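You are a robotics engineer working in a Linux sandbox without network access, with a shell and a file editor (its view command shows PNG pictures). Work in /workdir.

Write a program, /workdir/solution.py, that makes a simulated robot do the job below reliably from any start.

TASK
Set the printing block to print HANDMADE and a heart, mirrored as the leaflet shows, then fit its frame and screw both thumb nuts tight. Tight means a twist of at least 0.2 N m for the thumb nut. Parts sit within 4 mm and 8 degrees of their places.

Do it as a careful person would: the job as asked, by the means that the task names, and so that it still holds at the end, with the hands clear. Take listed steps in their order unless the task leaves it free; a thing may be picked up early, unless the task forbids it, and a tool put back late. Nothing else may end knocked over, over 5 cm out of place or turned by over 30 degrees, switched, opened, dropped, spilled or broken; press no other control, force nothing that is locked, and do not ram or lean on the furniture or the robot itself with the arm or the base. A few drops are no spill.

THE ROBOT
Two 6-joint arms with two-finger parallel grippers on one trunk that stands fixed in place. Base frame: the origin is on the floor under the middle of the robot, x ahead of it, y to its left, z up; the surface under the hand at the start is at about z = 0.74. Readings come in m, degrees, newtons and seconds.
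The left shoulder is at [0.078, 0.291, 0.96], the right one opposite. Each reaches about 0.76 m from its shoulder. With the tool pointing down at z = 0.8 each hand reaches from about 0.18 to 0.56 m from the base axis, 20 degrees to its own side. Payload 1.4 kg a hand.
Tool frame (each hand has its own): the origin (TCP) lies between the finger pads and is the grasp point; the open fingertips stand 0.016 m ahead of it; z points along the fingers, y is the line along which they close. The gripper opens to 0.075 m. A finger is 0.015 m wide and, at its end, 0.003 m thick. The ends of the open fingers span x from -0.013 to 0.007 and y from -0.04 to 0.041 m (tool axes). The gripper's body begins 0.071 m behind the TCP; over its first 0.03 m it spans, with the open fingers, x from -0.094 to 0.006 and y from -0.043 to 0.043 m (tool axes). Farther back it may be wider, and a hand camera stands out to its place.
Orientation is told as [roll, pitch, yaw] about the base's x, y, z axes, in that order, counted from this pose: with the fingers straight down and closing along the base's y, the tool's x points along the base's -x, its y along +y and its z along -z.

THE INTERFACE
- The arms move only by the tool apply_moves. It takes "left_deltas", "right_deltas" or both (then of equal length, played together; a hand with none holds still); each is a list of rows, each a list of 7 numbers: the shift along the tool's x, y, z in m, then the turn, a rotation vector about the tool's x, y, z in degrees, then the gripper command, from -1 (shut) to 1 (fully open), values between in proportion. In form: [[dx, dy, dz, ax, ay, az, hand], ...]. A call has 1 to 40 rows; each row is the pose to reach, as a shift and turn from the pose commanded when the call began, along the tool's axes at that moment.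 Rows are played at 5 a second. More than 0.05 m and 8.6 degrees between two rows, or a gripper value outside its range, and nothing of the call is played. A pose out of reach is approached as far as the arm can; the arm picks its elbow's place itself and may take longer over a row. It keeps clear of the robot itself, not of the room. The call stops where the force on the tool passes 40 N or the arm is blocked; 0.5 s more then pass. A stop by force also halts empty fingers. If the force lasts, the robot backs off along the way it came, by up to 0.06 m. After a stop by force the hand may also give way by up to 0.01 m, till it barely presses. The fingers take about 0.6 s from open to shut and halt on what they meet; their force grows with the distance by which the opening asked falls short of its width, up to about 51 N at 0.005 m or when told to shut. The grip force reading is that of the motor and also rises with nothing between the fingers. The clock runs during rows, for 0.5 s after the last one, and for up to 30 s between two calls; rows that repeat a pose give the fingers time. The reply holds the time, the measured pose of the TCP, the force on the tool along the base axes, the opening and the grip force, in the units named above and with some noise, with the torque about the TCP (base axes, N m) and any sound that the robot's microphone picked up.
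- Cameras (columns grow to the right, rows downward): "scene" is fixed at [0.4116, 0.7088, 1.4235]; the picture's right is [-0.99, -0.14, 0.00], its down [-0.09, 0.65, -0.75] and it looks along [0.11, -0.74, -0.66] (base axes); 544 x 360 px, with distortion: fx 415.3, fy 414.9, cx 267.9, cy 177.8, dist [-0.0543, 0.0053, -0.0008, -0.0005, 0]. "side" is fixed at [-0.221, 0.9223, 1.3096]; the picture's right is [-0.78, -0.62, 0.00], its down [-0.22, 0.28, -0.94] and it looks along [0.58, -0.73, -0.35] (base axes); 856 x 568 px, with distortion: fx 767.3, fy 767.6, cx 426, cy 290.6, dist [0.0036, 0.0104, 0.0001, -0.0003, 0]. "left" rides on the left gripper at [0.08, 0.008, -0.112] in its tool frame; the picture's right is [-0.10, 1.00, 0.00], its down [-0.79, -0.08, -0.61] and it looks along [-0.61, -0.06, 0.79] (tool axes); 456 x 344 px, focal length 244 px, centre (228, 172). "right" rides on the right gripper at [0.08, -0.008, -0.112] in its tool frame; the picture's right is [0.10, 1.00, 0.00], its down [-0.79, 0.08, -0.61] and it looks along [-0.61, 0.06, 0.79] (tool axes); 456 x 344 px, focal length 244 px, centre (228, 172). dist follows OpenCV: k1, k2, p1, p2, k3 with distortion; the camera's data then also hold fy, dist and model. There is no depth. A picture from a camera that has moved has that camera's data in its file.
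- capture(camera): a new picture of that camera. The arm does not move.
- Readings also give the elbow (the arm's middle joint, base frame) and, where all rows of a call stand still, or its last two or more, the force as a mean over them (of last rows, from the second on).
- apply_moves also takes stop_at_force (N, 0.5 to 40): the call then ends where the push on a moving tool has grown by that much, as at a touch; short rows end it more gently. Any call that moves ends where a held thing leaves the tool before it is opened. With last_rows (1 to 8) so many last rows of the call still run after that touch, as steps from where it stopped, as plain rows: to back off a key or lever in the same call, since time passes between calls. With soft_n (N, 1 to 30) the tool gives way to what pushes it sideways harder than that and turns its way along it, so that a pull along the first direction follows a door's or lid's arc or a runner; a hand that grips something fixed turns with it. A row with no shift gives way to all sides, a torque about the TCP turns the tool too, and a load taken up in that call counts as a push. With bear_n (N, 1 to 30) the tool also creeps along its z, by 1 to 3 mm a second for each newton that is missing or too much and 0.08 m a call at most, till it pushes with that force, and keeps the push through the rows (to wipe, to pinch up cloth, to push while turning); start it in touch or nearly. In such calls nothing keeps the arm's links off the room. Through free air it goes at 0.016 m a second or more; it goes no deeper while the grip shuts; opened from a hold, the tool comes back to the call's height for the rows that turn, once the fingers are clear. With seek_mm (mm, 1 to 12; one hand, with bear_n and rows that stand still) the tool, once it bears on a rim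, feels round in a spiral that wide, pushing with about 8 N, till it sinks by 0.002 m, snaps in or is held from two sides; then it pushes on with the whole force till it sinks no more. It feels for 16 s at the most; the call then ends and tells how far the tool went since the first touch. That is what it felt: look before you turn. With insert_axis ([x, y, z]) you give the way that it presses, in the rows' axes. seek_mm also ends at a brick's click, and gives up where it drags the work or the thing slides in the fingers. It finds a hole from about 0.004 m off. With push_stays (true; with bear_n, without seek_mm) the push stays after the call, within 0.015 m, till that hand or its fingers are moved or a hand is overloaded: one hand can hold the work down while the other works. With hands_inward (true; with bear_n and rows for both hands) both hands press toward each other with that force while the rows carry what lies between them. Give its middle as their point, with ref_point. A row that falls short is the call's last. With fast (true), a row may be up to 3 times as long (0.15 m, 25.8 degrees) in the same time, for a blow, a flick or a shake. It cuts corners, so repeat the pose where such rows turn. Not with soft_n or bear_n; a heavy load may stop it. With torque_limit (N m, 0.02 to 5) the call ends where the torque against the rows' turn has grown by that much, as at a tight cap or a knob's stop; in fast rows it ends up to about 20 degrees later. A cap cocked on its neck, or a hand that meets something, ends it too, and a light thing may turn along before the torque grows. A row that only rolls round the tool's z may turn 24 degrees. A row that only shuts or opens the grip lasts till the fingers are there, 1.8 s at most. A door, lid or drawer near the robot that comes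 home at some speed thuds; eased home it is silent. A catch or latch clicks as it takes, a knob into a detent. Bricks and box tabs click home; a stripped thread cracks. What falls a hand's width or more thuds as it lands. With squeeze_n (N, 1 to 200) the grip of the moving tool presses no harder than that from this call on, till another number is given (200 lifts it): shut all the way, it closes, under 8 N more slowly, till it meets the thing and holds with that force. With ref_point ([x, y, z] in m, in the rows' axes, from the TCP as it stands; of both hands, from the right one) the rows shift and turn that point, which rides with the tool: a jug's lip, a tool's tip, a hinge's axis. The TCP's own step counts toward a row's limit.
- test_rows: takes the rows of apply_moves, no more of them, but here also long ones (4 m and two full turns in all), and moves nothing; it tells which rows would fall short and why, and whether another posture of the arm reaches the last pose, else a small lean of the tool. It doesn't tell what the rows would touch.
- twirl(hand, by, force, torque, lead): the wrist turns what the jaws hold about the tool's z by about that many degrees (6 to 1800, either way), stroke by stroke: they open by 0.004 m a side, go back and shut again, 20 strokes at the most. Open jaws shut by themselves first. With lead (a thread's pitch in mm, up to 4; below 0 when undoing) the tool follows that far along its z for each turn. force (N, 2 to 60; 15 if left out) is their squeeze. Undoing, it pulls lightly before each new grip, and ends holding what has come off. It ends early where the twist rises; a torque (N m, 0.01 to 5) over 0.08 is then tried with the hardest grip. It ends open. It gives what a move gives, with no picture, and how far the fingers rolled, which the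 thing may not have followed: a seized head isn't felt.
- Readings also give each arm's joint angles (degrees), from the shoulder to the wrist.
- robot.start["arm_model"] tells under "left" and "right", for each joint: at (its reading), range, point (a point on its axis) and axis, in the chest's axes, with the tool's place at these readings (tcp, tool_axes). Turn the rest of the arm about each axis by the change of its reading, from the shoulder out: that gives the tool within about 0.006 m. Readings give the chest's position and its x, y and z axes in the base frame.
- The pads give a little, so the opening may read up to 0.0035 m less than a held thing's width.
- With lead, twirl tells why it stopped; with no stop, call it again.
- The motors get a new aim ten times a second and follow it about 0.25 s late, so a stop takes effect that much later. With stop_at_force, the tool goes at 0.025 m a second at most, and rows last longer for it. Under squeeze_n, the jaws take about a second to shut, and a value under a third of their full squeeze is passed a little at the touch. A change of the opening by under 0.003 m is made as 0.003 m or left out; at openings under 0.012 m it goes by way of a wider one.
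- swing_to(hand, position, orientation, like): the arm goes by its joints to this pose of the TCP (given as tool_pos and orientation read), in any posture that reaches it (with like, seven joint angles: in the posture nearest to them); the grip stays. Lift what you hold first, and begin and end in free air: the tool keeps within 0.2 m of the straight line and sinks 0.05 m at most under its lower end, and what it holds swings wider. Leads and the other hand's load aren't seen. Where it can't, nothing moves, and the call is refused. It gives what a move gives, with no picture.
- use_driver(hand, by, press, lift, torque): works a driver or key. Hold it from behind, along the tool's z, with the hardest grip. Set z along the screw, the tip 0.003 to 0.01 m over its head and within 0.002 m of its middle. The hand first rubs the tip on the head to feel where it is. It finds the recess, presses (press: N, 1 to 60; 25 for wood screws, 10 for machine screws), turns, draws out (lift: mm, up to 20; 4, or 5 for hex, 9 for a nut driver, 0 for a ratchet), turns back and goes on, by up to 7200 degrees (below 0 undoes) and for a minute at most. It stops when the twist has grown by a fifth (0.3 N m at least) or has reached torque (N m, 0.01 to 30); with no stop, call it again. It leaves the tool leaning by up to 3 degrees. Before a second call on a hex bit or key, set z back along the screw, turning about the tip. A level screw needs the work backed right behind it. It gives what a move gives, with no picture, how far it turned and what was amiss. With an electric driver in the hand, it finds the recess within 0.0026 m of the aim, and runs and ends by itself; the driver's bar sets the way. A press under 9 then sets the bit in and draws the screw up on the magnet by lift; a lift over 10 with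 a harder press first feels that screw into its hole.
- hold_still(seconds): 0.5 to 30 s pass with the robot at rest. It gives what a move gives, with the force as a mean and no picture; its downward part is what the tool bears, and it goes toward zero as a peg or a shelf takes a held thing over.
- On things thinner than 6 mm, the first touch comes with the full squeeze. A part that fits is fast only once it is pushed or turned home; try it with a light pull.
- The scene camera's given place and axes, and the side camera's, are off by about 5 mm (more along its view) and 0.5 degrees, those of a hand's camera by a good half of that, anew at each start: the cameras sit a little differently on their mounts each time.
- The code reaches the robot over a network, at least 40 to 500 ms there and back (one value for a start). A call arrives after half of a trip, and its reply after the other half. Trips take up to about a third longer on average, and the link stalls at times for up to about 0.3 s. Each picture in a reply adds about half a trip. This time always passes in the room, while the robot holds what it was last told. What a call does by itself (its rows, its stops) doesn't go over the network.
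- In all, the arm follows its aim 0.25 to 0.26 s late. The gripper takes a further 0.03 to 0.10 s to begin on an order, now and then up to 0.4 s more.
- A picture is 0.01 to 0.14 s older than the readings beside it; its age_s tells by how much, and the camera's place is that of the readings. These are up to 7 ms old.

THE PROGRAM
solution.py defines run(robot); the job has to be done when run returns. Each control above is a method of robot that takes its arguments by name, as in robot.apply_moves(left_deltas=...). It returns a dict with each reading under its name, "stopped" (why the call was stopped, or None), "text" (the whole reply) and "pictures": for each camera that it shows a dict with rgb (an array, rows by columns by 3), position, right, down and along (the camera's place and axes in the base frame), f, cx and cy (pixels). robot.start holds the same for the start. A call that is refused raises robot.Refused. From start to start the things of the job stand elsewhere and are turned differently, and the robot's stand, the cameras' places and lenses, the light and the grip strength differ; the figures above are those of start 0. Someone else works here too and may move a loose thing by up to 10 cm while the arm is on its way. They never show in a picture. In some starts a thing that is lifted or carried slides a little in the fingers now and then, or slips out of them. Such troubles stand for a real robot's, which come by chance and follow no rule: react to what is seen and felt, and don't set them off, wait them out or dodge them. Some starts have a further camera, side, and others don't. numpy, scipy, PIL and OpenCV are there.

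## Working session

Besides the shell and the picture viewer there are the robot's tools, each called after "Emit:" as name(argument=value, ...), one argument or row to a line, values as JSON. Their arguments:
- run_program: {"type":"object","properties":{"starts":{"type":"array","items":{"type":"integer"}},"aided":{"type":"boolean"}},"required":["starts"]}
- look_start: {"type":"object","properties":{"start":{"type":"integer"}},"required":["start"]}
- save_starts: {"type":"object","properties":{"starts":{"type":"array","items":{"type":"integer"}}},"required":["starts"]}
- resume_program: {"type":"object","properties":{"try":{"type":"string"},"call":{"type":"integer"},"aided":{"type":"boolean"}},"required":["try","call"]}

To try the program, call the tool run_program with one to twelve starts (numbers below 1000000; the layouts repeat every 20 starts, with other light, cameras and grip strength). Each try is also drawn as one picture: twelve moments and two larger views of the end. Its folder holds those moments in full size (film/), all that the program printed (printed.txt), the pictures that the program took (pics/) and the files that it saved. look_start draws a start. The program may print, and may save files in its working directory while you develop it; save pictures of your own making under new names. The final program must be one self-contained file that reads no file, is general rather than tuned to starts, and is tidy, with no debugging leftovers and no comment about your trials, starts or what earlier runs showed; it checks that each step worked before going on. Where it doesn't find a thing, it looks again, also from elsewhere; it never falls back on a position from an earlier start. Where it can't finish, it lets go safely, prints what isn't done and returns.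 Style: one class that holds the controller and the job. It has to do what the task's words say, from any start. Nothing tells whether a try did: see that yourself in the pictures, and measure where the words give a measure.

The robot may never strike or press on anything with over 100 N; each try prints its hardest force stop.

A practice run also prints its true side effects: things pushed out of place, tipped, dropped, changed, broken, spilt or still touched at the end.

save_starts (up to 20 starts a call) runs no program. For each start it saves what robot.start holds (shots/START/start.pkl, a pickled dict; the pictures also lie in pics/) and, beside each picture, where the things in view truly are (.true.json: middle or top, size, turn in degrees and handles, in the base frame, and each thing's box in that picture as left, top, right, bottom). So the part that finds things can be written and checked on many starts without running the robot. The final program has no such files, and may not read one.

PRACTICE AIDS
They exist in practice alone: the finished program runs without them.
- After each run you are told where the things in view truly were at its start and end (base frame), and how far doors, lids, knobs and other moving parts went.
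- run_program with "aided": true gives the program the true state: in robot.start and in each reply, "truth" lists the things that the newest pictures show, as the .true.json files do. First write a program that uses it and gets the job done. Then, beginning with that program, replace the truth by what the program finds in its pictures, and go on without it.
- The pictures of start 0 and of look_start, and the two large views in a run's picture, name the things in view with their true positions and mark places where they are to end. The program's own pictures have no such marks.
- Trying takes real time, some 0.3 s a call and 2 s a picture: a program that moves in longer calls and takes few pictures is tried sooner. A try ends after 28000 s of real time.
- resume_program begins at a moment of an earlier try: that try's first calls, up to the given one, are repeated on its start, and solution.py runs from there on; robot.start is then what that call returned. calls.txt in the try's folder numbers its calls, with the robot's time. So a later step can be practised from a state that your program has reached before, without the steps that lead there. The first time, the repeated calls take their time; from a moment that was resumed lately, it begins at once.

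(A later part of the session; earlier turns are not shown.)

View /workdir/tmp/a.png

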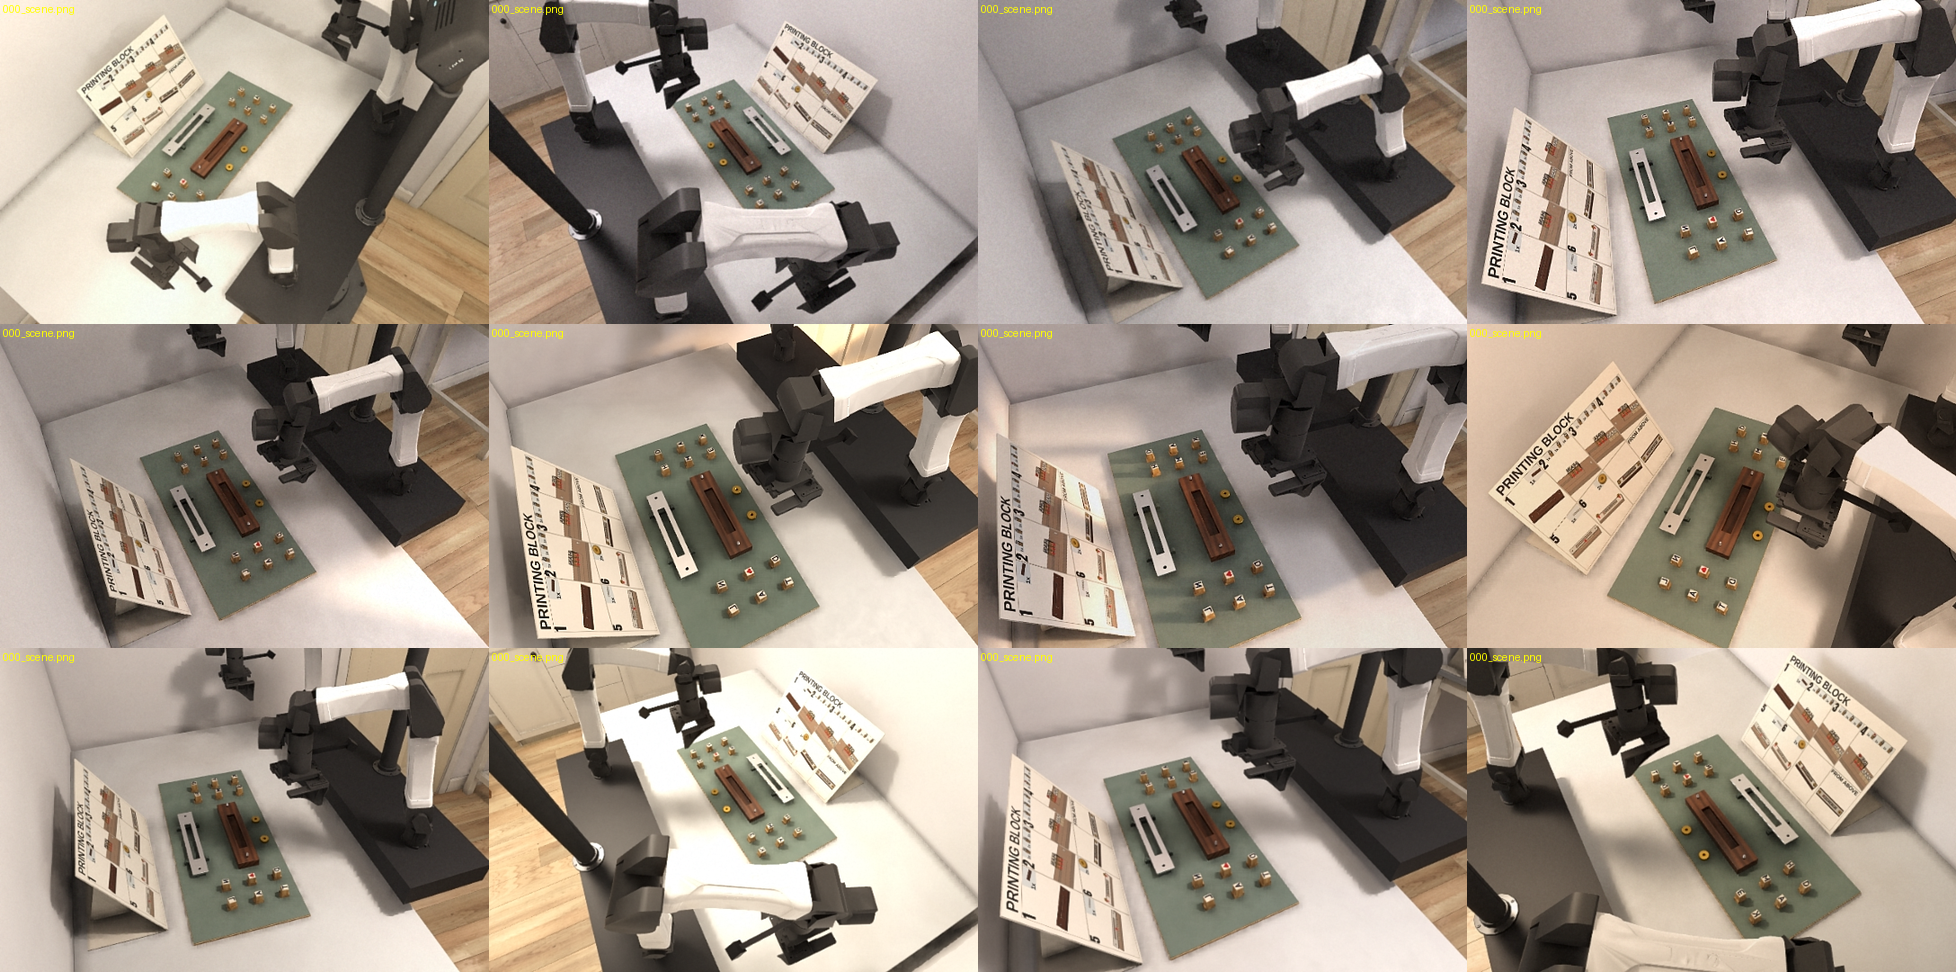

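```bash
cd /workdir && cat > src/p1_geom.py <<'EOF'

# Materials and how they look beside the board: log brightness, log(red / green), log(green / blue).
TABLE, BOARD, WALNUT, BEECH, PAD, METAL, BRASS, STEEL, FINGER, HOLE, CRADLE = range(11)
LOOKS = np.array([[0.6, 0.15, -0.07], [0.0, 0.0, 0.0], [-0.3, 0.63, 0.2], [0.15, 0.43, 0.45],
                  [0.6, 0.16, 0.0], [0.55, 0.11, -0.1], [0.3, 0.35, 0.97], [0.3, 0.16, -0.08],
                  [-0.8, 0.14, -0.08], [-1.0, 0.18, 0.07], [-0.7, 0.03, -0.03]])

G = dict(hx=30, hy=128, hz=24, sx=12.6, sy=73, sz=12, ty=110, tr=3, tz=39,
         fx=12, fy=7.8, fz=12, mx=9, my=7.8, mz=33.5, px=8.6, py=7.5, pz=34.5,
         ax=22, ay=126, az=6, wx=9.7, wy=73.5, orr=3.5, nr=12.2, nz=12, nh=3.5,
         bx=148.5, by=318.7, bz=8)


def shift(x=0.0, y=0.0, z=0.0):
    pose = np.eye(4)
    pose[:3, 3] = x, y, z
    return pose


def turn(x=0.0, y=0.0, z=0.0):
    pose = np.eye(4)
    pose[:3, :3] = cv2.Rodrigues(np.array([x, y, z], float))[0]
    return pose


def inverse(pose):
    result = np.eye(4)
    result[:3, :3] = pose[:3, :3].T
    result[:3, 3] = -pose[:3, :3].T @ pose[:3, 3]
    return result


def moved(pose, step):
    """The pose shifted, and turned about its own origin, by six numbers in the parent's axes."""
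    result = turn(*step[3:]) @ pose
    result[:3, 3] = pose[:3, 3] + step[:3]
    return result


def step_to(pose, goal):
    """The six numbers that move one pose to another."""
    return np.r_[goal[:3, 3] - pose[:3, 3], Rotation.from_matrix(goal[:3, :3] @ pose[:3, :3].T).as_rotvec()]


def apply(pose, points):
    return np.asarray(points) @ pose[:3, :3].T + pose[:3, 3]


def yaw_of(pose):
    return np.arctan2(pose[1, 0] - pose[0, 1], pose[0, 0] + pose[1, 1])


def wrap(angle):
    return (angle + np.pi) % (2 * np.pi) - np.pi


def spread(x, y, z, roll, pitch, yaw):
    """A covariance from spreads in mm and degrees."""
    return np.diag(np.square([x * MM, y * MM, z * MM, roll * DEG, pitch * DEG, yaw * DEG]) + 1e-12)


def grid(*axes):
    return np.stack(np.meshgrid(*axes), -1).reshape(-1, len(axes))


def box(x0, x1, y0, y1, z0, z1):
    return grid([x0, x1], [y0, y1], [z0, z1]).astype(float)


def ring(x, y, radius, z, count=16):
    angles = np.arange(count) * 2 * np.pi / count
    return np.c_[x + radius * np.cos(angles), y + radius * np.sin(angles), np.full(count, z)]


def drum(x, y, radius, z0, z1):
    return np.vstack([ring(x, y, radius, z0), ring(x, y, radius, z1)])


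def corners(half_x, half_y, z):
    return np.array([[-half_x, -half_y, z], [half_x, -half_y, z], [half_x, half_y, z], [-half_x, half_y, z]], float)


def loop(points):
    return list(zip(points, np.roll(points, -1, axis=0)))


def oblong(half_x, half_y, z):
    return loop(corners(half_x, half_y, z))


def circle(x, y, radius, z, count=16):
    return loop(ring(x, y, radius / np.cos(np.pi / count), z, count))


def posts(half_x, half_y, z0, z1):
    return list(zip(corners(half_x, half_y, z0), corners(half_x, half_y, z1)))


def walls(outer_x, outer_y, inner_x, inner_y, z0, z1):
    return [box(-outer_x, -inner_x, -outer_y, outer_y, z0, z1), box(inner_x, outer_x, -outer_y, outer_y, z0, z1),
            box(-outer_x, outer_x, -outer_y, -inner_y, z0, z1), box(-outer_x, outer_x, inner_y, outer_y, z0, z1)]


def make_shape(solids, edges=(), piece=8.0):
    """A rigid shape from convex solids (corners in mm, material) and the edges that show on it."""
    parts, faces = [], {}
    for points, material in solids:
        planes = np.unique(ConvexHull(points * MM).equations.round(7), axis=0)
        flat = len(planes) == 6 and material not in (PAD, FINGER)
        keys = [(material, *plane.round(5)) if flat else (material, material == BRASS and abs(plane[2]) > 0.99)
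                for plane in planes]
        parts.append(Record(planes=planes, material=material, corners=points * MM,
                            faces=np.array([faces.setdefault(key, len(faces)) for key in keys])))
    pieces = []
    for start, end in edges:
        cuts = np.linspace(start, end, max(1, round(np.linalg.norm(end - start) / piece)) + 1)
        pieces += zip(cuts[:-1], cuts[1:])
    points = np.vstack([part.corners for part in parts])
    low, high = points.min(0), points.max(0)
    return Record(parts=parts, pieces=np.array(pieces).reshape(-1, 2, 3) * MM, corners=points,
                  middle=(low + high) / 2, radius=np.linalg.norm(high - low) / 2)


def make_shapes(g):
    g = Record(**g)
    shapes = {}
    shapes["board"] = make_shape([(box(-g.bx, g.bx, -g.by, g.by, -0.01, 0), BOARD)], oblong(g.bx, g.by, 0), 20)
    shapes["cradle"] = make_shape([(box(-32, 32, y - 5, y + 5, 0, 11.9), CRADLE) for y in (-70, 70)])
    shapes["holder"] = make_shape(
        [(b, WALNUT) for b in walls(g.hx, g.hy, g.sx, g.sy, 0, g.hz) + [box(-g.hx, g.hx, -g.hy, g.hy, 0, g.sz)]]
        + [(drum(0, y, g.tr, g.hz, g.tz), STEEL) for y in (-g.ty, g.ty)],
        oblong(g.hx, g.hy, g.hz) + oblong(g.hx, g.hy, 0) + posts(g.hx, g.hy, 0, g.hz)
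        + oblong(g.sx, g.sy, g.hz) + oblong(g.sx, g.sy, g.sz), 8.3)
    shapes["block"] = make_shape(
        [(box(-g.fx, g.fx, -g.fy, g.fy, 0, g.fz), BEECH), (box(-g.mx, g.mx, -g.my, g.my, g.fz, g.mz), BEECH),
         (box(-g.px, g.px, -g.py, g.py, g.mz, g.pz), PAD)],
        oblong(g.fx, g.fy, 0) + oblong(g.fx, g.fy, g.fz) + posts(g.fx, g.fy, 0, g.fz)
        + posts(g.mx, g.my, g.fz, g.mz) + oblong(g.px, g.py, g.mz) + oblong(g.px, g.py, g.pz), 5.7)
    shapes["frame"] = make_shape(
        [(b, METAL) for b in walls(g.ax, g.ay, g.wx, g.wy, 0, g.az)]
        + [(drum(0, y, g.orr, g.az - 1, g.az + 0.01), HOLE) for y in (-g.ty, g.ty)],
        oblong(g.ax, g.ay, g.az) + oblong(g.ax, g.ay, 0) + oblong(g.wx, g.wy, g.az)
        + circle(0, g.ty, g.orr, g.az, 8) + circle(0, -g.ty, g.orr, g.az, 8), 8.3)
    shapes["nut"] = make_shape(
        [(drum(0, 0, g.nr, 0, g.nz), BRASS), (drum(0, 0, g.nh, -0.01, g.nz + 0.01), HOLE)],
        circle(0, 0, g.nr, g.nz) + circle(0, 0, g.nr, 0) + circle(0, 0, g.nh, g.nz, 8))
    return shapes


SHAPES = make_shapes(G)

# A finger in slices along the tool's z (mm): z, front x, back x, thickness at the front and at the back.
FINGER_SLICES = np.array([[16, 4, 1, 2, 2], [13, 6, -2, 2.3, 2], [10, 6, -6, 2.6, 2], [5, 6, -10, 3.3, 2],
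                          [0, 6, -13, 4.0, 2], [-12, 6, -24.5, 6.2, 3], [-23.5, 6, -35, 9.6, 5],
                          [-52.6, 6, -62, 21.7, 16], [-72, 6, -80, 25, 22]])


@lru_cache(maxsize=None)
def hand_shape(opening_mm, outlined=False):
    """The fingers at this opening, the palm and the camera, in the tool frame."""
    solids, edges = [(box(-94, 8, -64, 64, -110, -60), FINGER)], []
    for side in (-1, 1):
        slices = [(np.array([[front, 0, z], [front, thick, z], [back, thin, z], [back, 0, z]]) + [0, opening_mm / 2, 0]) * [1, side, 1]
                  for z, front, back, thick, thin in FINGER_SLICES]
        solids += [(np.vstack(pair), FINGER) for pair in zip(slices[:-1], slices[1:])]
        edges += [(a[k], b[k]) for a, b in zip(slices[1:6], slices[2:7]) for k in (1, 3)]
    return make_shape(solids, edges if outlined else (), 4.0)


EOF
cat > src/p2_vision.py <<'EOF'
class Vision:
    # ------------------------------------------------------------------ fitting the model to a picture

    @staticmethod
    def make_body(kind, pose, covariance=None, parent=None, shape=None):
        return Record(kind=kind, shape=shape or SHAPES.get(kind), pose=pose, covariance=covariance, parent=parent,
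                      letter=None, lost=False, agreement=0.0, shown=0)

    @staticmethod
    def chain(body):
        """A body and all that it rides on."""
        while body is not None:
            yield body
            body = body.parent

    def place_of(self, body):
        """A body's pose in the world."""
        pose = np.eye(4)
        for link in self.chain(body):
            pose = link.pose @ pose
        return pose

    def rides_on(self, body, other):
        return any(link is other for link in self.chain(body))

    @staticmethod
    def make_view(picture, carrier, mount):
        """A picture without lens distortion, from a camera that sits on this carrier."""
        rgb, f = np.asarray(picture["rgb"], np.float32), picture["f"]
        middle = np.array([picture["cx"], picture["cy"]]) - 0.5
        if picture.get("dist") is not None:
            lens, plain = (np.array([[f, 0, middle[0]], [0, fy, middle[1]], [0, 0, 1]]) for fy in (picture["fy"], f))
            rgb = cv2.undistort(rgb, lens, np.asarray(picture["dist"], float), None, plain)
        return Record(rgb=rgb, f=f, middle=middle, carrier=carrier, mount=mount, size=np.array(rgb.shape[1::-1]), scores=None)

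    @staticmethod
    def features(rgb):
        logs = np.log(np.maximum(rgb, 0) + 8)
        return np.stack([logs.mean(-1), logs[..., 0] - logs[..., 1], logs[..., 1] - logs[..., 2]], -1)

    @staticmethod
    def project(view, local):
        """Pixels of points that are given in the camera's frame."""
        return view.f * local[..., :2] / np.maximum(local[..., 2:], 1e-4) + view.middle

    @staticmethod
    def rays(view, pixels):
        return np.concatenate([(pixels - view.middle) / view.f, np.ones_like(pixels[..., :1])], -1)

    def in_camera(self, view, body=None):
        return inverse(view.carrier.pose @ view.mount) @ self.place_of(body)

    def cast(self, view, bodies, pixels):
        """What the model shows at these pixels: body index (-1: none), face, material and depth."""
        rays = self.rays(view, pixels.reshape(-1, 2))
        units = rays / np.linalg.norm(rays, axis=1, keepdims=True)
        index, face = np.full(len(rays), -1), np.zeros(len(rays), int)
        material, depth = np.full(len(rays), TABLE), np.full(len(rays), np.inf)
        for number, body in enumerate(bodies):
            pose = self.in_camera(view, body)
            origin = inverse(pose)[:3, 3]
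            for part in body.shape.parts:
                cone = apply(pose, part.corners)
                near = np.arange(len(rays))
                if cone[:, 2].min() > 0.005:
                    flat = cone[:, :2] / cone[:, 2:]
                    low, high = flat.min(0), flat.max(0)
                    near = np.flatnonzero((rays[:, 0] >= low[0]) & (rays[:, 0] <= high[0]) & (rays[:, 1] >= low[1]) & (rays[:, 1] <= high[1]))
                if not len(near):
                    continue
                slope = rays[near] @ (pose[:3, :3] @ part.planes[:, :3].T)
                slope[np.abs(slope) < 1e-12] = 1e-12
                reach = -(part.planes[:, :3] @ origin + part.planes[:, 3]) / slope
                entries = np.where(slope < 0, reach, -np.inf)
                entry, which = entries.max(1), entries.argmax(1)
                hit = (entry <= np.where(slope > 0, reach, np.inf).min(1)) & (entry > 0) & (entry < depth[near])
                rows = near[hit]
                index[rows], face[rows], material[rows], depth[rows] = number, part.faces[which[hit]], part.material, entry[hit]
        return [a.reshape(pixels.shape[:-1]) for a in (index, face, material, depth)]

    def visible_edges(self, view, bodies, clear=2.2):
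        """The edge pieces that the model shows with plain faces on both sides."""
        owner = np.concatenate([np.full(len(b.shape.pieces), n) for n, b in enumerate(bodies)])
        number = np.concatenate([np.arange(len(b.shape.pieces)) for b in bodies])
        own = np.concatenate([b.shape.pieces for b in bodies])
        local = np.concatenate([apply(self.in_camera(view, b), b.shape.pieces) for b in bodies])
        ends = self.project(view, local)
        length = np.linalg.norm(ends[:, 1] - ends[:, 0], axis=1)
        keep = (local[..., 2].min(1) > 0.02) & (length > 1.5) & np.all((ends > 4) & (ends < view.size - 5), axis=(1, 2))
        owner, number, own, local, ends, length = (a[keep] for a in (owner, number, own, local, ends, length))
        middle, along = self.project(view, local.mean(1)), ends[:, 1] - ends[:, 0]
        normal = np.c_[-along[:, 1], along[:, 0]] / length[:, None]
        probes = (middle[:, None, None] + np.array([-0.3, 0.3])[:, None, None] * along[:, None, None]
                  + np.array([-clear, -0.7, 0.7, clear])[:, None] * normal[:, None, None])
        index, face, material, depth = self.cast(view, bodies, probes)
        name = index * 100 + face
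        keep = np.all(name[..., :2] == name[:, :1, :1], axis=(1, 2)) & np.all(name[..., 2:] == name[:, :1, 2:3], axis=(1, 2))
        keep &= name[:, 0, 1] != name[:, 0, 2]
        gap = depth[:, :, 1:3].mean(1) - local[..., 2].mean(1)[:, None]
        keep &= np.any((index[:, 0, 1:3] == owner[:, None]) & (np.abs(gap) < 0.006), axis=1) & (gap.min(1) > -0.006)
        wide = middle[:, None] + 4 * np.array([[1, 0], [-1, 0], [0, 1], [0, -1]])
        by_finger = np.any(self.cast(view, [b for b in bodies if b.kind == "hand"], wide)[0] >= 0, axis=1)
        keep &= ~by_finger | np.array([self.rides_on(b, view.carrier) for b in bodies])[owner]
        return Record(owner=owner[keep], number=number[keep], point=own.mean(1)[keep], middle=middle[keep], along=along[keep],
                      normal=normal[keep], length=length[keep], sides=material[keep, 0, 1:3])

    def find_edges(self, view, edges, radius):
        """Searches across each piece for its step in colour; adds the offset found and its spread."""
        across = np.arange(-radius - 3, radius + 3.01, 0.5)
        spots = (edges.middle[:, None, None] + across[:, None, None] * edges.normal[:, None, None]
                 + np.linspace(-0.4, 0.4, 5)[:, None] * edges.along[:, None, None]).astype(np.float32)
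        flat = spots.reshape(len(spots), -1, 2)
        profile = cv2.remap(view.rgb, flat[..., 0], flat[..., 1], cv2.INTER_CUBIC, borderMode=cv2.BORDER_REPLICATE)
        profile = profile.reshape(*spots.shape[:3], 3).mean(2)
        slope = gaussian_filter1d(self.features(profile), 1.5, axis=1, order=1) * 2
        weights = np.array([0.35, 1.0, 0.8])
        wanted = (LOOKS[edges.sides[:, 1]] - LOOKS[edges.sides[:, 0]]) * weights
        contrast = np.linalg.norm(wanted, axis=1)
        score = np.einsum("nmc,nc->nm", slope * weights, wanted) / np.maximum(contrast, 1e-6)[:, None]
        plain = contrast < 1e-6
        score[plain] = 0.35 * np.abs(slope[plain, :, 0])
        peak = (score >= np.roll(score, 1, 1)) & (score > np.roll(score, -1, 1)) & (np.abs(across) <= radius)
        best = np.argmax(np.where(peak, score * np.exp(-0.7 * (across / radius) ** 2), -1), axis=1).clip(6, len(across) - 7)
        rows = np.arange(len(best))
        strength = np.where(peak[rows, best], score[rows, best], 0)
        light = np.maximum(profile, 0) ** GAMMA
        step = light[rows, best + 4] - light[rows, best - 4]
        rise = np.einsum("nmc,nc->nm", gaussian_filter1d(light, 1.2, axis=1, order=1), step / (np.linalg.norm(step, axis=1, keepdims=True) + 1e-6))
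        near = best[:, None] + np.arange(-3, 4)
        top = near[rows, np.argmax(rise[rows[:, None], near], axis=1)]
        before, at, after = (rise[rows, top + k] for k in (-1, 0, 1))
        height = np.linalg.norm(profile[rows, best + 4] - profile[rows, best - 4], axis=1) + 1e-6
        edges.offset = across[top] + 0.25 * np.clip((before - after) / np.minimum(before - 2 * at + after, -1e-6), -1, 1)
        edges.found = (strength > np.where(plain, 0.02, 0.12 * contrast)) & (at >= np.maximum(before, after)) & (height > 8)
        edges.spread = np.sqrt((0.2 ** 2 + (8 / height) ** 2) * np.maximum(1, 8 / edges.length))

    def edge_slopes(self, view, bodies, edges, free):
        """Where the edges lie in the picture, and how they shift with the six numbers of each free body."""
        slots = {id(body): slice(6 * k, 6 * k + 6) for k, body in enumerate(free)}
        rows, pixels = np.zeros((len(edges.owner), 6 * len(free))), np.zeros((len(edges.owner), 2))
        camera = view.carrier.pose @ view.mount
        for number in np.unique(edges.owner):
            mine, body = edges.owner == number, bodies[number]
            point = apply(self.place_of(body), edges.point[mine])
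            local, way = apply(inverse(camera), point), edges.normal[mine]
            pixels[mine] = self.project(view, local)
            pull = (np.c_[way, -np.sum(way * local[:, :2], 1) / local[:, 2]] * view.f / local[:, 2:]) @ camera[:3, :3].T
            for link, sign in [(link, 1) for link in self.chain(body)] + [(view.carrier, -1)]:
                if id(link) in slots:
                    axes, lever = self.place_of(link.parent)[:3, :3], point - self.place_of(link)[:3, 3]
                    rows[mine, slots[id(link)]] += sign * np.c_[pull @ axes, np.cross(lever, pull) @ axes]
        return pixels, rows

    def fit(self, view, bodies, free, radii):
        """Fits the free bodies to the picture's edges. Returns the edges and the new covariance of each free body."""
        prior = block_diag(*[np.linalg.inv(body.covariance) for body in free])
        starts, state, normal = [body.pose for body in free], np.zeros(len(prior)), prior
        for radius in radii:
            edges = self.visible_edges(view, bodies)
            edges.good = np.zeros(len(edges.owner), bool)
            if not len(edges.owner):
                break
            self.find_edges(view, edges, radius)
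            seen = edges.middle + edges.offset[:, None] * edges.normal
            pixels, rows = self.edge_slopes(view, bodies, edges, free)
            offsets, before = np.sum((seen - pixels) * edges.normal, 1), state
            for tolerance in (radius / 2, radius / 3, radius / 5, radius / 8):
                misfit = offsets - rows @ (state - before)
                scale = np.hypot(tolerance, 1.5 * edges.spread)
                weight = edges.found / (edges.spread ** 2 + (tolerance / 2) ** 2) / (1 + (misfit / scale) ** 2) ** 2 / 3
                normal = rows.T @ (rows * weight[:, None]) + prior
                state = state + np.linalg.solve(normal, rows.T @ (weight * misfit) - prior @ state)
            edges.misfit, edges.weight, edges.rows = offsets - rows @ (state - before), weight, rows
            edges.good = edges.found & (np.abs(edges.misfit) < 0.8)
            for body, start, step in zip(free, starts, state.reshape(-1, 6)):
                body.pose = moved(start, step)
        covariance = np.linalg.inv(normal)
        return edges, [covariance[k:k + 6, k:k + 6] for k in range(0, len(prior), 6)]

EOF
cat > src/p0_head.py <<'EOF'
"""Sets the printing block: nine type blocks, the locking frame and two thumb nuts.

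An edge model of the kit is fitted to every picture, so each grip and each insertion is aimed
from what is seen, and the arms' own errors are learned on the way. Poses are 4x4 matrices.
The world frame is the base frame raised to the top of the project board.
"""
from functools import lru_cache
from types import SimpleNamespace as Record

import cv2
import numpy as np
from scipy.linalg import block_diag
from scipy.ndimage import gaussian_filter1d
from scipy.spatial import ConvexHull
from scipy.spatial.transform import Rotation

MM = 0.001
DEG = np.pi / 180
GAMMA = 2.2
EOF
cat > dev.py <<'EOF'
import pickle, importlib, sys, json, time, glob
exec(''.join(open(f'/workdir/src/{n}.py').read() for n in ('p0_head','p1_geom','p2_vision')))
np.set_printoptions(precision=2,suppress=True,linewidth=200)
V=Vision(); body=V.make_body; SC=np.array([1e3,1e3,1e3,1/DEG,1/DEG,1/DEG])
def campose(P):
    T=np.eye(4); T[:3,:3]=Rotation.from_matrix(np.c_[P['right'],P['down'],P['along']]).as_matrix(); T[:3,3]=P['position']; return T
def toolpose(r,h):
    T=np.eye(4); T[:3,:3]=Rotation.from_euler('xyz',r[h+'_orientation'],degrees=True).as_matrix()@np.diag([-1,1,-1.]); T[:3,3]=r[h+'_tool_pos']; return T
LAY=[('H',80,-185,6),('M',10,-185,-4),('E',-60,-185,183),('D',80,-245,177),('A',10,-245,3),('K',-60,-245,0),('N',80,185,-3),('*',10,185,180),('D',-60,185,4),('L',80,245,5),('A',10,245,2),('T',-60,245,-6)]
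def scene():
    B=[body('board',shift(.0448)),body('cradle',shift(.135)),body('holder',np.eye(4)),body('frame',shift(.135,0,.012)),body('nut',shift(-.073,.044)),body('nut',shift(-.073,-.044))]
    return B+[body('block',shift(x*MM,y*MM)@turn(0,0,a*DEG)) for n,x,y,a in LAY]
def world(truth):
    t=[t for t in truth if t['name']=='type holder'][0]; return shift(t['centre'][0],t['centre'][1],0.748)@turn(0,0,(t['yaw']+90)*DEG)
def draw(view,E,sc=3):
    im=cv2.resize(view.rgb.clip(0,255).astype(np.uint8)[...,::-1],None,fx=sc,fy=sc,interpolation=cv2.INTER_CUBIC)
    for m,a,f,r in zip(E.middle,E.along,E.found,E.misfit):
        c=(255,0,0) if not f else (0,255,0) if abs(r)<0.6 else (0,0,255)
        cv2.line(im,tuple((((m-a*0.35+0.5)*sc-0.5)*16).round().astype(int)),tuple((((m+a*0.35+0.5)*sc-0.5)*16).round().astype(int)),c,1,cv2.LINE_AA,4)
    return im
EOF
cat > t2.py <<'EOF'
exec(open('dev.py').read())
GAMMA=float(sys.argv[1])
R=pickle.load(open('tmp/fit2.pkl','rb')); R=[r for r in R if r['good']>0.65]
B0=scene(); keys=list(G); nb=len(B0); NP=len(keys)+3*nb+1
off=np.zeros((nb,3)); G0=dict(G)
for it,rad in enumerate([3,2,2]):
    SH=make_shapes(G); SHAPES.update(SH)
    dP={}
    for k in keys:
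        g=dict(G); g[k]+=1e-3; S2=make_shapes(g)
        dP[k]={n:(S2[n].pieces-SH[n].pieces).mean(1)/1e-3 for n in SH}
    N=np.zeros((NP,NP)); b=np.zeros(NP); st=[]; mats=[]
    for r in R:
        e=r['e']; B=scene(); hand=body('hand',r['cam']@inverse(r['mount']),spread(10,10,10,3,3,3),shape=hand_shape(round(e['r'][e['h']+'_opening']*1e3)))
        v=V.make_view(e['pic'],hand,r['mount'])
        for x,o in zip(B,off): x.pose=x.pose@shift(o[0]*MM,o[1]*MM)@turn(0,0,o[2]*DEG)
        if r['run'].endswith('0') and r['i']>=196: B[4].pose=shift(0,0,-1)
        B+=[hand]
        E,cov=V.fit(v,B,[hand],(rad+1,rad)); r['cam']=hand.pose@r['mount']
        J=np.zeros((len(E.owner),NP))
        for n in np.unique(E.owner):
            m=E.owner==n; pose=V.in_camera(v,B[n]); pt=apply(pose,E.point[m]); way=E.normal[m]
            pull=(np.c_[way,-np.sum(way*pt[:,:2],1)/pt[:,2]]*v.f/pt[:,2:])@pose[:3,:3]
            for j,k in enumerate(keys): J[m,j]=np.sum(pull*dP[k][B[n].kind][E.number[m]],1)
            c=len(keys)+3*n; J[m,c:c+2]=pull[:,:2]*MM; J[m,c+2]=np.cross(E.point[m],pull)[:,2]*DEG
        lum=lambda s: np.log(cv2.remap(v.rgb,*(E.middle+(E.offset+s)[:,None]*E.normal).astype(np.float32).T[:,None],cv2.INTER_LINEAR)[0].mean(1)+8)
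        J[:,-1]=np.tanh(lum(2)-lum(-2))
        w=E.weight; C=E.rows; A=C.T@(C*w[:,None])+np.eye(6)*1e2; X=C.T@(J*w[:,None])
        N+=J.T@(J*w[:,None])-X.T@np.linalg.solve(A,X); b+=J.T@(w*E.misfit)-X.T@np.linalg.solve(A,C.T@(w*E.misfit))
        st.append((E.found&(abs(E.misfit)<0.7)).mean()); mats.append(np.c_[np.sort(E.sides,1),E.found,E.misfit*np.sign(E.sides[:,1]-E.sides[:,0]+0.1)])
    sg=np.r_[[0.02 if k in('hy','bz','hz') else 5 for k in keys],np.tile([0.3,0.3,0.3],nb),1]; sg[len(keys):len(keys)+9]=[1,1,.01,.01,.01,.01,.001,.001,.001]
    x0=np.r_[[G[k]-G0[k] for k in keys],off.ravel(),0]
    d=np.linalg.solve(N+np.diag(1/sg**2),b-x0/sg**2)
    for k,x in zip(keys,d): G[k]+=x
    off+=d[len(keys):-1].reshape(-1,3)
    print(it,np.mean(st).round(3),d[-1].round(2),{k:round(float(x),2) for k,x in G.items()} if it>1 else '')
M=np.vstack(mats)
for a,c in np.unique(M[:,:2],axis=0):
    m=(M[:,0]==a)&(M[:,1]==c); f=m&(M[:,2]>0)
    if m.sum()>100: print(int(a),int(c),m.sum(),'found %.2f med %.2f mad %.2f'%(f.sum()/m.sum(),np.median(M[f,3]),1.48*np.median(abs(M[f,3]-np.median(M[f,3])))))
EOF
export OMP_NUM_THREADS=1; (time python3 t2.py 2.2) > tmp/o1 2>&1 & python3 t2.py 1.6 > tmp/o2 2>&1; wait; cat tmp/o1 tmp/o2
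```

```text
0 0.822 -0.1 
1 0.842 -0.09 
2 0.84 -0.08 {'hx': 29.83, 'hy': 127.97, 'hz': 23.94, 'sx': 12.61, 'sy': 73.0, 'sz': 11.59, 'ty': 110.18, 'tr': 3.0, 'tz': 39.0, 'fx': 12.02, 'fy': 7.69, 'fz': 11.79, 'mx': 8.87, 'my': 7.75, 'mz': 33.46, 'px': 8.6, 'py': 7.56, 'pz': 33.61, 'ax': 21.8, 'ay': 126.05, 'az': 5.35, 'wx': 9.79, 'wy': 73.59, 'orr': 3.7, 'nr': 12.16, 'nz': 11.68, 'nh': 3.62, 'bx': 148.76, 'by': 319.2, 'bz': 8.0}
0 1 1862 found 1.00 med 0.01 mad 0.09
0 5 158 found 0.12 med -0.08 mad 0.79
1 2 3623 found 0.94 med 0.02 mad 0.14
1 3 3011 found 0.94 med 0.09 mad 0.39
1 4 2396 found 0.92 med -0.04 mad 0.22
1 5 3043 found 0.94 med -0.05 mad 0.12
1 6 1340 found 0.60 med 0.03 mad 0.38
2 2 3514 found 0.95 med -0.03 mad 0.18
3 3 1262 found 0.68 med 0.03 mad 0.31
3 4 1631 found 0.91 med -0.28 mad 0.58
5 5 2430 found 0.99 med 0.07 mad 0.14
5 9 417 found 0.95 med 0.11 mad 0.16
5 10 256 found 0.85 med 0.07 mad 0.16
6 6 337 found 0.99 med 0.31 mad 0.35
6 9 545 found 0.46 med 0.11 mad 0.35

real	0m12.630s
user	0m12.129s
sys	0m0.223s
0 0.831 -0.2 
1 0.849 -0.17 
2 0.84 -0.17 {'hx': 29.84, 'hy': 127.97, 'hz': 23.93, 'sx': 12.61, 'sy': 73.0, 'sz': 11.52, 'ty': 110.19, 'tr': 3.0, 'tz': 39.0, 'fx': 12.02, 'fy': 7.69, 'fz': 11.77, 'mx': 8.88, 'my': 7.76, 'mz': 33.5, 'px': 8.58, 'py': 7.55, 'pz': 33.6, 'ax': 21.81, 'ay': 126.06, 'az': 5.35, 'wx': 9.82, 'wy': 73.6, 'orr': 3.69, 'nr': 12.1, 'nz': 11.76, 'nh': 3.75, 'bx': 148.77, 'by': 319.22, 'bz': 8.0}
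0 1 1864 found 0.99 med 0.03 mad 0.09
0 5 158 found 0.13 med -0.13 mad 0.55
1 2 3624 found 0.95 med 0.01 mad 0.16
1 3 3011 found 0.95 med 0.08 mad 0.37
1 4 2393 found 0.92 med -0.08 mad 0.21
1 5 3045 found 0.95 med -0.12 mad 0.16
1 6 1341 found 0.65 med -0.02 mad 0.36
2 2 3514 found 0.96 med -0.06 mad 0.22
3 3 1259 found 0.69 med 0.06 mad 0.34
3 4 1638 found 0.93 med -0.42 mad 0.65
5 5 2431 found 0.99 med 0.06 mad 0.16
5 9 415 found 0.95 med 0.23 mad 0.20
5 10 254 found 0.84 med 0.15 mad 0.22
6 6 335 found 1.00 med 0.54 mad 0.30
6 9 546 found 0.51 med 0.24 mad 0.41
```

```bash
cd /workdir && sed -i 's/fx=12, fy=7.8, fz=12, mx=9, my=7.8, mz=33.5, px=8.6, py=7.5, pz=34.5/fx=12, fy=7.75, fz=12, mx=8.9, my=7.75, mz=32.8, px=8.6, py=7.55, pz=33.8/; s/ax=22, ay=126, az=6, wx=9.7, wy=73.5, orr=3.5, nr=12.2, nz=12, nh=3.5/ax=21.85, ay=126, az=5.6, wx=9.8, wy=73.6, orr=3.6, nr=12.2, nz=12, nh=3.5/; s/bx=148.5, by=318.7/bx=148.8, by=319.2/; s/hx=30, hy=128, hz=24, sx=12.6, sy=73, sz=12/hx=29.85, hy=128, hz=24, sx=12.6, sy=73, sz=11.8/' src/p1_geom.py && cat > t5.py <<'EOF'
exec(open('dev.py').read())
names='TABLE BOARD WALNUT BEECH PAD METAL BRASS STEEL FINGER HOLE CRADLE'.split()
def stats(v,B):
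    px=grid(np.arange(v.size[0]*1.),np.arange(v.size[1]*1.)).reshape(v.size[1],v.size[0],2)
    idx,face,mat,_=V.cast(v,B,px); F=V.features(cv2.GaussianBlur(v.rgb,(0,0),0.7)); ref=np.median(F[mat==BOARD],0); o={}
    for m in range(11):
        k=cv2.erode((mat==m).astype(np.uint8),np.ones((3,3)))>0
        if k.sum()>15: o[m]=np.percentile(F[k]-ref,[10,50,90],axis=0)
    return ref,o
S={'scene':[],'hand':[]}; ims=[]
for s in range(20):
    st=pickle.load(open(f'shots/{s}/start.pkl','rb')); W=world(json.load(open(f'shots/{s}/pics/000_scene.true.json'))['things'])
    P=st['pictures']['scene']; cam=body('camera',inverse(W)@campose(P),spread(8,8,8,.7,.7,.7)); c0=cam.pose
    v=V.make_view(P,cam,np.eye(4)); B=scene()+[body('hand',inverse(W)@toolpose(st,h),shape=hand_shape(75)) for h in('left','right')]
    E,_=V.fit(v,B,[cam],(10,6,4,3,2)); ref,o=stats(v,B); S['scene'].append(o)
    print(s,step_to(c0,cam.pose)*SC,len(E.good),E.good.mean().round(2),ref)
R=pickle.load(open('tmp/fit2.pkl','rb')); R=[r for r in R if r['good']>0.75][::2]
for r in R:
    e=r['e']; hand=body('hand',r['cam']@inverse(r['mount']),shape=hand_shape(75)); v=V.make_view(e['pic'],hand,r['mount']); ref,o=stats(v,scene()+[hand]); S['hand'].append(o)
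for k in S:
    for m in range(11):
        a=np.array([o[m] for o in S[k] if m in o])
        if len(a): print(k,names[m],len(a),'p10',np.median(a[:,0],0),'med',np.median(a[:,1],0),'p90',np.median(a[:,2],0),'| med range',np.percentile(a[:,1],5,axis=0),np.percentile(a[:,1],95,axis=0))
EOF
python3 t5.py
```

```text
0 [ 4.6   0.56  2.16 -0.14 -0.43  0.17] 645 0.85 [ 4.86 -0.05  0.18]
1 [ 5.05  1.51 -1.82  0.32 -0.   -0.27] 433 0.78 [ 4.92 -0.04  0.17]
2 [ 6.2   3.73 -7.29  0.26 -0.18  0.38] 409 0.78 [ 4.8  -0.05  0.09]
3 [ 1.9   5.31  4.03  0.29 -0.47  0.44] 519 0.78 [ 4.59 -0.06  0.1 ]
4 [-4.6  -2.58  1.86  0.15 -0.06  0.11] 539 0.79 [ 4.83 -0.05  0.17]
5 [-0.72 -1.84 -5.83  0.17  0.43  0.56] 498 0.86 [ 4.8  -0.03  0.12]
6 [ 6.14 -0.62 -3.3   0.1  -0.05 -0.22] 510 0.84 [ 4.52 -0.02  0.13]
7 [ 4.19 -2.92 -0.34  0.47 -0.05 -0.12] 541 0.88 [ 4.74 -0.05  0.16]
8 [  2.57  -2.72 -14.6   -0.31  -0.16  -0.76] 400 0.87 [ 4.94 -0.01  0.15]
9 [ 2.12  5.31  0.86 -0.03  0.42 -0.09] 532 0.86 [ 4.57 -0.01  0.13]
10 [ 3.52  1.24 -4.49  0.05  0.22 -0.53] 421 0.79 [ 4.9  -0.04  0.15]
11 [-0.7   9.66  6.35  0.24  0.23 -0.3 ] 510 0.81 [4.78 0.03 0.22]
12 [ 5.94  8.68  3.54  0.34 -0.1   0.17] 624 0.87 [ 4.79 -0.01  0.18]
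13 [ 5.79 -2.85 -3.31  0.23 -0.41 -0.11] 507 0.8 [ 4.71 -0.04  0.14]
14 [-8.85  1.33  0.62 -0.23 -0.22  0.39] 697 0.82 [ 4.77 -0.01  0.19]
15 [-0.17 -0.18 -3.34  0.66 -0.02  0.27] 408 0.84 [ 5.07 -0.03  0.16]
16 [ 0.63 -6.03  1.04 -0.18 -0.4  -0.01] 537 0.8 [ 4.45 -0.09  0.13]
17 [ 1.1   8.54  4.11  0.31  0.09 -0.21] 583 0.81 [ 4.81 -0.04  0.13]
18 [ 1.72  6.82  8.94 -0.16  0.4   0.23] 519 0.81 [ 4.85 -0.02  0.18]
19 [ -1.78 -11.05  -0.28   0.01   0.58  -0.23] 569 0.78 [ 4.7  -0.01  0.2 ]
scene TABLE 20 p10 [-0.76  0.08 -0.11] med [ 0.45  0.1  -0.09] p90 [0.67 0.16 0.01] | med range [ 0.32  0.09 -0.09] [ 0.54  0.12 -0.08]
scene BOARD 20 p10 [-0.34 -0.01 -0.01] med [ 0. -0. -0.] p90 [0.11 0.02 0.02] | med range [ 0. -0. -0.] [ 0.01 -0.   -0.  ]
scene WALNUT 20 p10 [-1.08  0.4   0.09] med [-0.64  0.45  0.13] p90 [-0.39  0.49  0.18] | med range [-0.78  0.41  0.1 ] [-0.44  0.47  0.16]
scene BEECH 20 p10 [-0.49  0.28  0.24] med [-0.29  0.32  0.3 ] p90 [-0.12  0.36  0.38] | med range [-0.47  0.29  0.27] [-0.23  0.34  0.34]
scene PAD 20 p10 [-0.07  0.09 -0.07] med [ 0.19  0.12 -0.03] p90 [0.56 0.24 0.  ] | med range [ 0.13  0.09 -0.07] [ 0.3   0.16 -0.  ]
scene METAL 20 p10 [ 0.44  0.09 -0.09] med [ 0.5   0.1  -0.09] p90 [ 0.56  0.11 -0.08] | med range [ 0.35  0.06 -0.1 ] [ 0.63  0.12 -0.07]
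scene BRASS 20 p10 [-0.75  0.26  0.51] med [-0.26  0.29  0.58] p90 [-0.07  0.31  0.67] | med range [-0.5   0.26  0.52] [0.03 0.32 0.62]
scene FINGER 20 p10 [-1.24  0.09 -0.1 ] med [-0.78  0.12 -0.08] p90 [ 0.09  0.14 -0.05] | med range [-0.98  0.1  -0.09] [-0.55  0.13 -0.05]
scene CRADLE 15 p10 [-1.43 -0.01 -0.02] med [-0.91  0.01  0.01] p90 [-0.57  0.06  0.05] | med range [-1.22 -0.   -0.02] [-0.74  0.05  0.03]
hand TABLE 41 p10 [ 0.29  0.08 -0.1 ] med [ 0.68  0.1  -0.09] p90 [ 0.81  0.12 -0.05] | med range [ 0.5   0.09 -0.1 ] [ 0.98  0.11 -0.07]
hand BOARD 41 p10 [-0.47 -0.01 -0.01] med [ 0. -0. -0.] p90 [0.23 0.01 0.01] | med range [-0. -0. -0.] [ 0.02 -0.    0.  ]
hand WALNUT 34 p10 [-1.07  0.36  0.06] med [-0.46  0.45  0.14] p90 [-0.22  0.51  0.22] | med range [-0.75  0.4   0.09] [-0.25  0.48  0.17]
hand BEECH 37 p10 [-0.48  0.28  0.25] med [-0.22  0.33  0.34] p90 [0.04 0.38 0.41] | med range [-0.42  0.32  0.29] [0.06 0.35 0.37]
hand PAD 31 p10 [-0.54  0.06 -0.28] med [ 0.36  0.12 -0.04] p90 [0.7  0.16 0.  ] | med range [ 0.09  0.07 -0.1 ] [ 0.63  0.15 -0.01]
hand METAL 38 p10 [-0.12  0.04 -0.09] med [ 0.61  0.1  -0.08] p90 [ 0.66  0.11 -0.04] | med range [ 0.45  0.07 -0.11] [ 0.96  0.12 -0.06]
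hand BRASS 27 p10 [-0.87  0.22  0.49] med [-0.1   0.33  0.76] p90 [0.02 0.35 0.86] | med range [-0.84  0.07  0.19] [0.17 0.36 0.83]
hand STEEL 31 p10 [-0.67  0.08 -0.11] med [ 0.26  0.12 -0.08] p90 [0.5  0.33 0.05] | med range [ 0.07  0.1  -0.1 ] [ 0.47  0.13 -0.06]
hand FINGER 41 p10 [-0.96  0.08 -0.1 ] med [-0.58  0.11 -0.07] p90 [ 0.65  0.14 -0.04] | med range [-0.74  0.1  -0.09] [-0.44  0.12 -0.07]
hand HOLE 25 p10 [-1.59  0.12 -0.01] med [-1.32  0.3   0.53] p90 [-0.61  0.43  0.74] | med range [-1.73  0.02 -0.06] [-0.6   0.58  0.93]
hand CRADLE 36 p10 [-1.42 -0.03 -0.04] med [-0.86 -0.01 -0.01] p90 [-0.33  0.03  0.02] | med range [-1.38 -0.02 -0.03] [-0.43  0.02  0.01]
```

```bash
cd /workdir && cat > t6.py <<'EOF'
exec(open('dev.py').read())
R=pickle.load(open('tmp/fit2.pkl','rb')); R=[r for r in R if r['good']>0.7]
best={}
for r in R:
    e=r['e']; hand=body('hand',r['cam']@inverse(r['mount']),spread(2,2,2,.5,.5,.5),shape=hand_shape(75)); v=V.make_view(e['pic'],hand,r['mount']); B=scene()+[hand]
    for b in B[6:18]: b.covariance=spread(.5,.5,0,0,0,1)
    V.fit(v,B,[hand]+B[6:18],(3,2))
    for k,b in enumerate(B[6:18]):
        P=V.in_camera(v,b); c=V.project(v,apply(P,corners(10,9,35)*MM))
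        if c.min()<0 or (c>v.size).any() or (V.cast(v,[hand],c)[0]>=0).any(): continue
        a=cv2.contourArea(c.astype(np.float32))
        g=grid(np.linspace(10,-10,201),np.linspace(10,-10,201))[:,::-1]
        if LAY[k][3]>90: g=-g
        px=V.project(v,apply(P,np.c_[g,np.full(len(g),35.5)]*MM)).reshape(201,201,2).astype(np.float32)
        o=inverse(P)[:3,3]; cs=o[2]/np.linalg.norm(o)
        best.setdefault(k,[]).append((a*cs**3,cv2.remap(v.rgb,px[...,0],px[...,1],cv2.INTER_CUBIC)))
rows=[]
for k in range(12):
    L=sorted(best[k],key=lambda x:-x[0])[:2]; im=np.vstack([x[1] for x in L]).clip(0,255).astype(np.uint8)
    im=np.ascontiguousarray(im)
    for t in (0,50,100,150,200): im[t:t+1,::4]=(0,255,0); im[:201:4,t:t+1]=(0,255,0)
    rows.append(im)
cv2.imwrite('tmp/a.png',np.vstack([np.hstack(rows[:6]),np.hstack(rows[6:])])[...,::-1])
EOF
python3 t6.py
```

```text
(no output)
```

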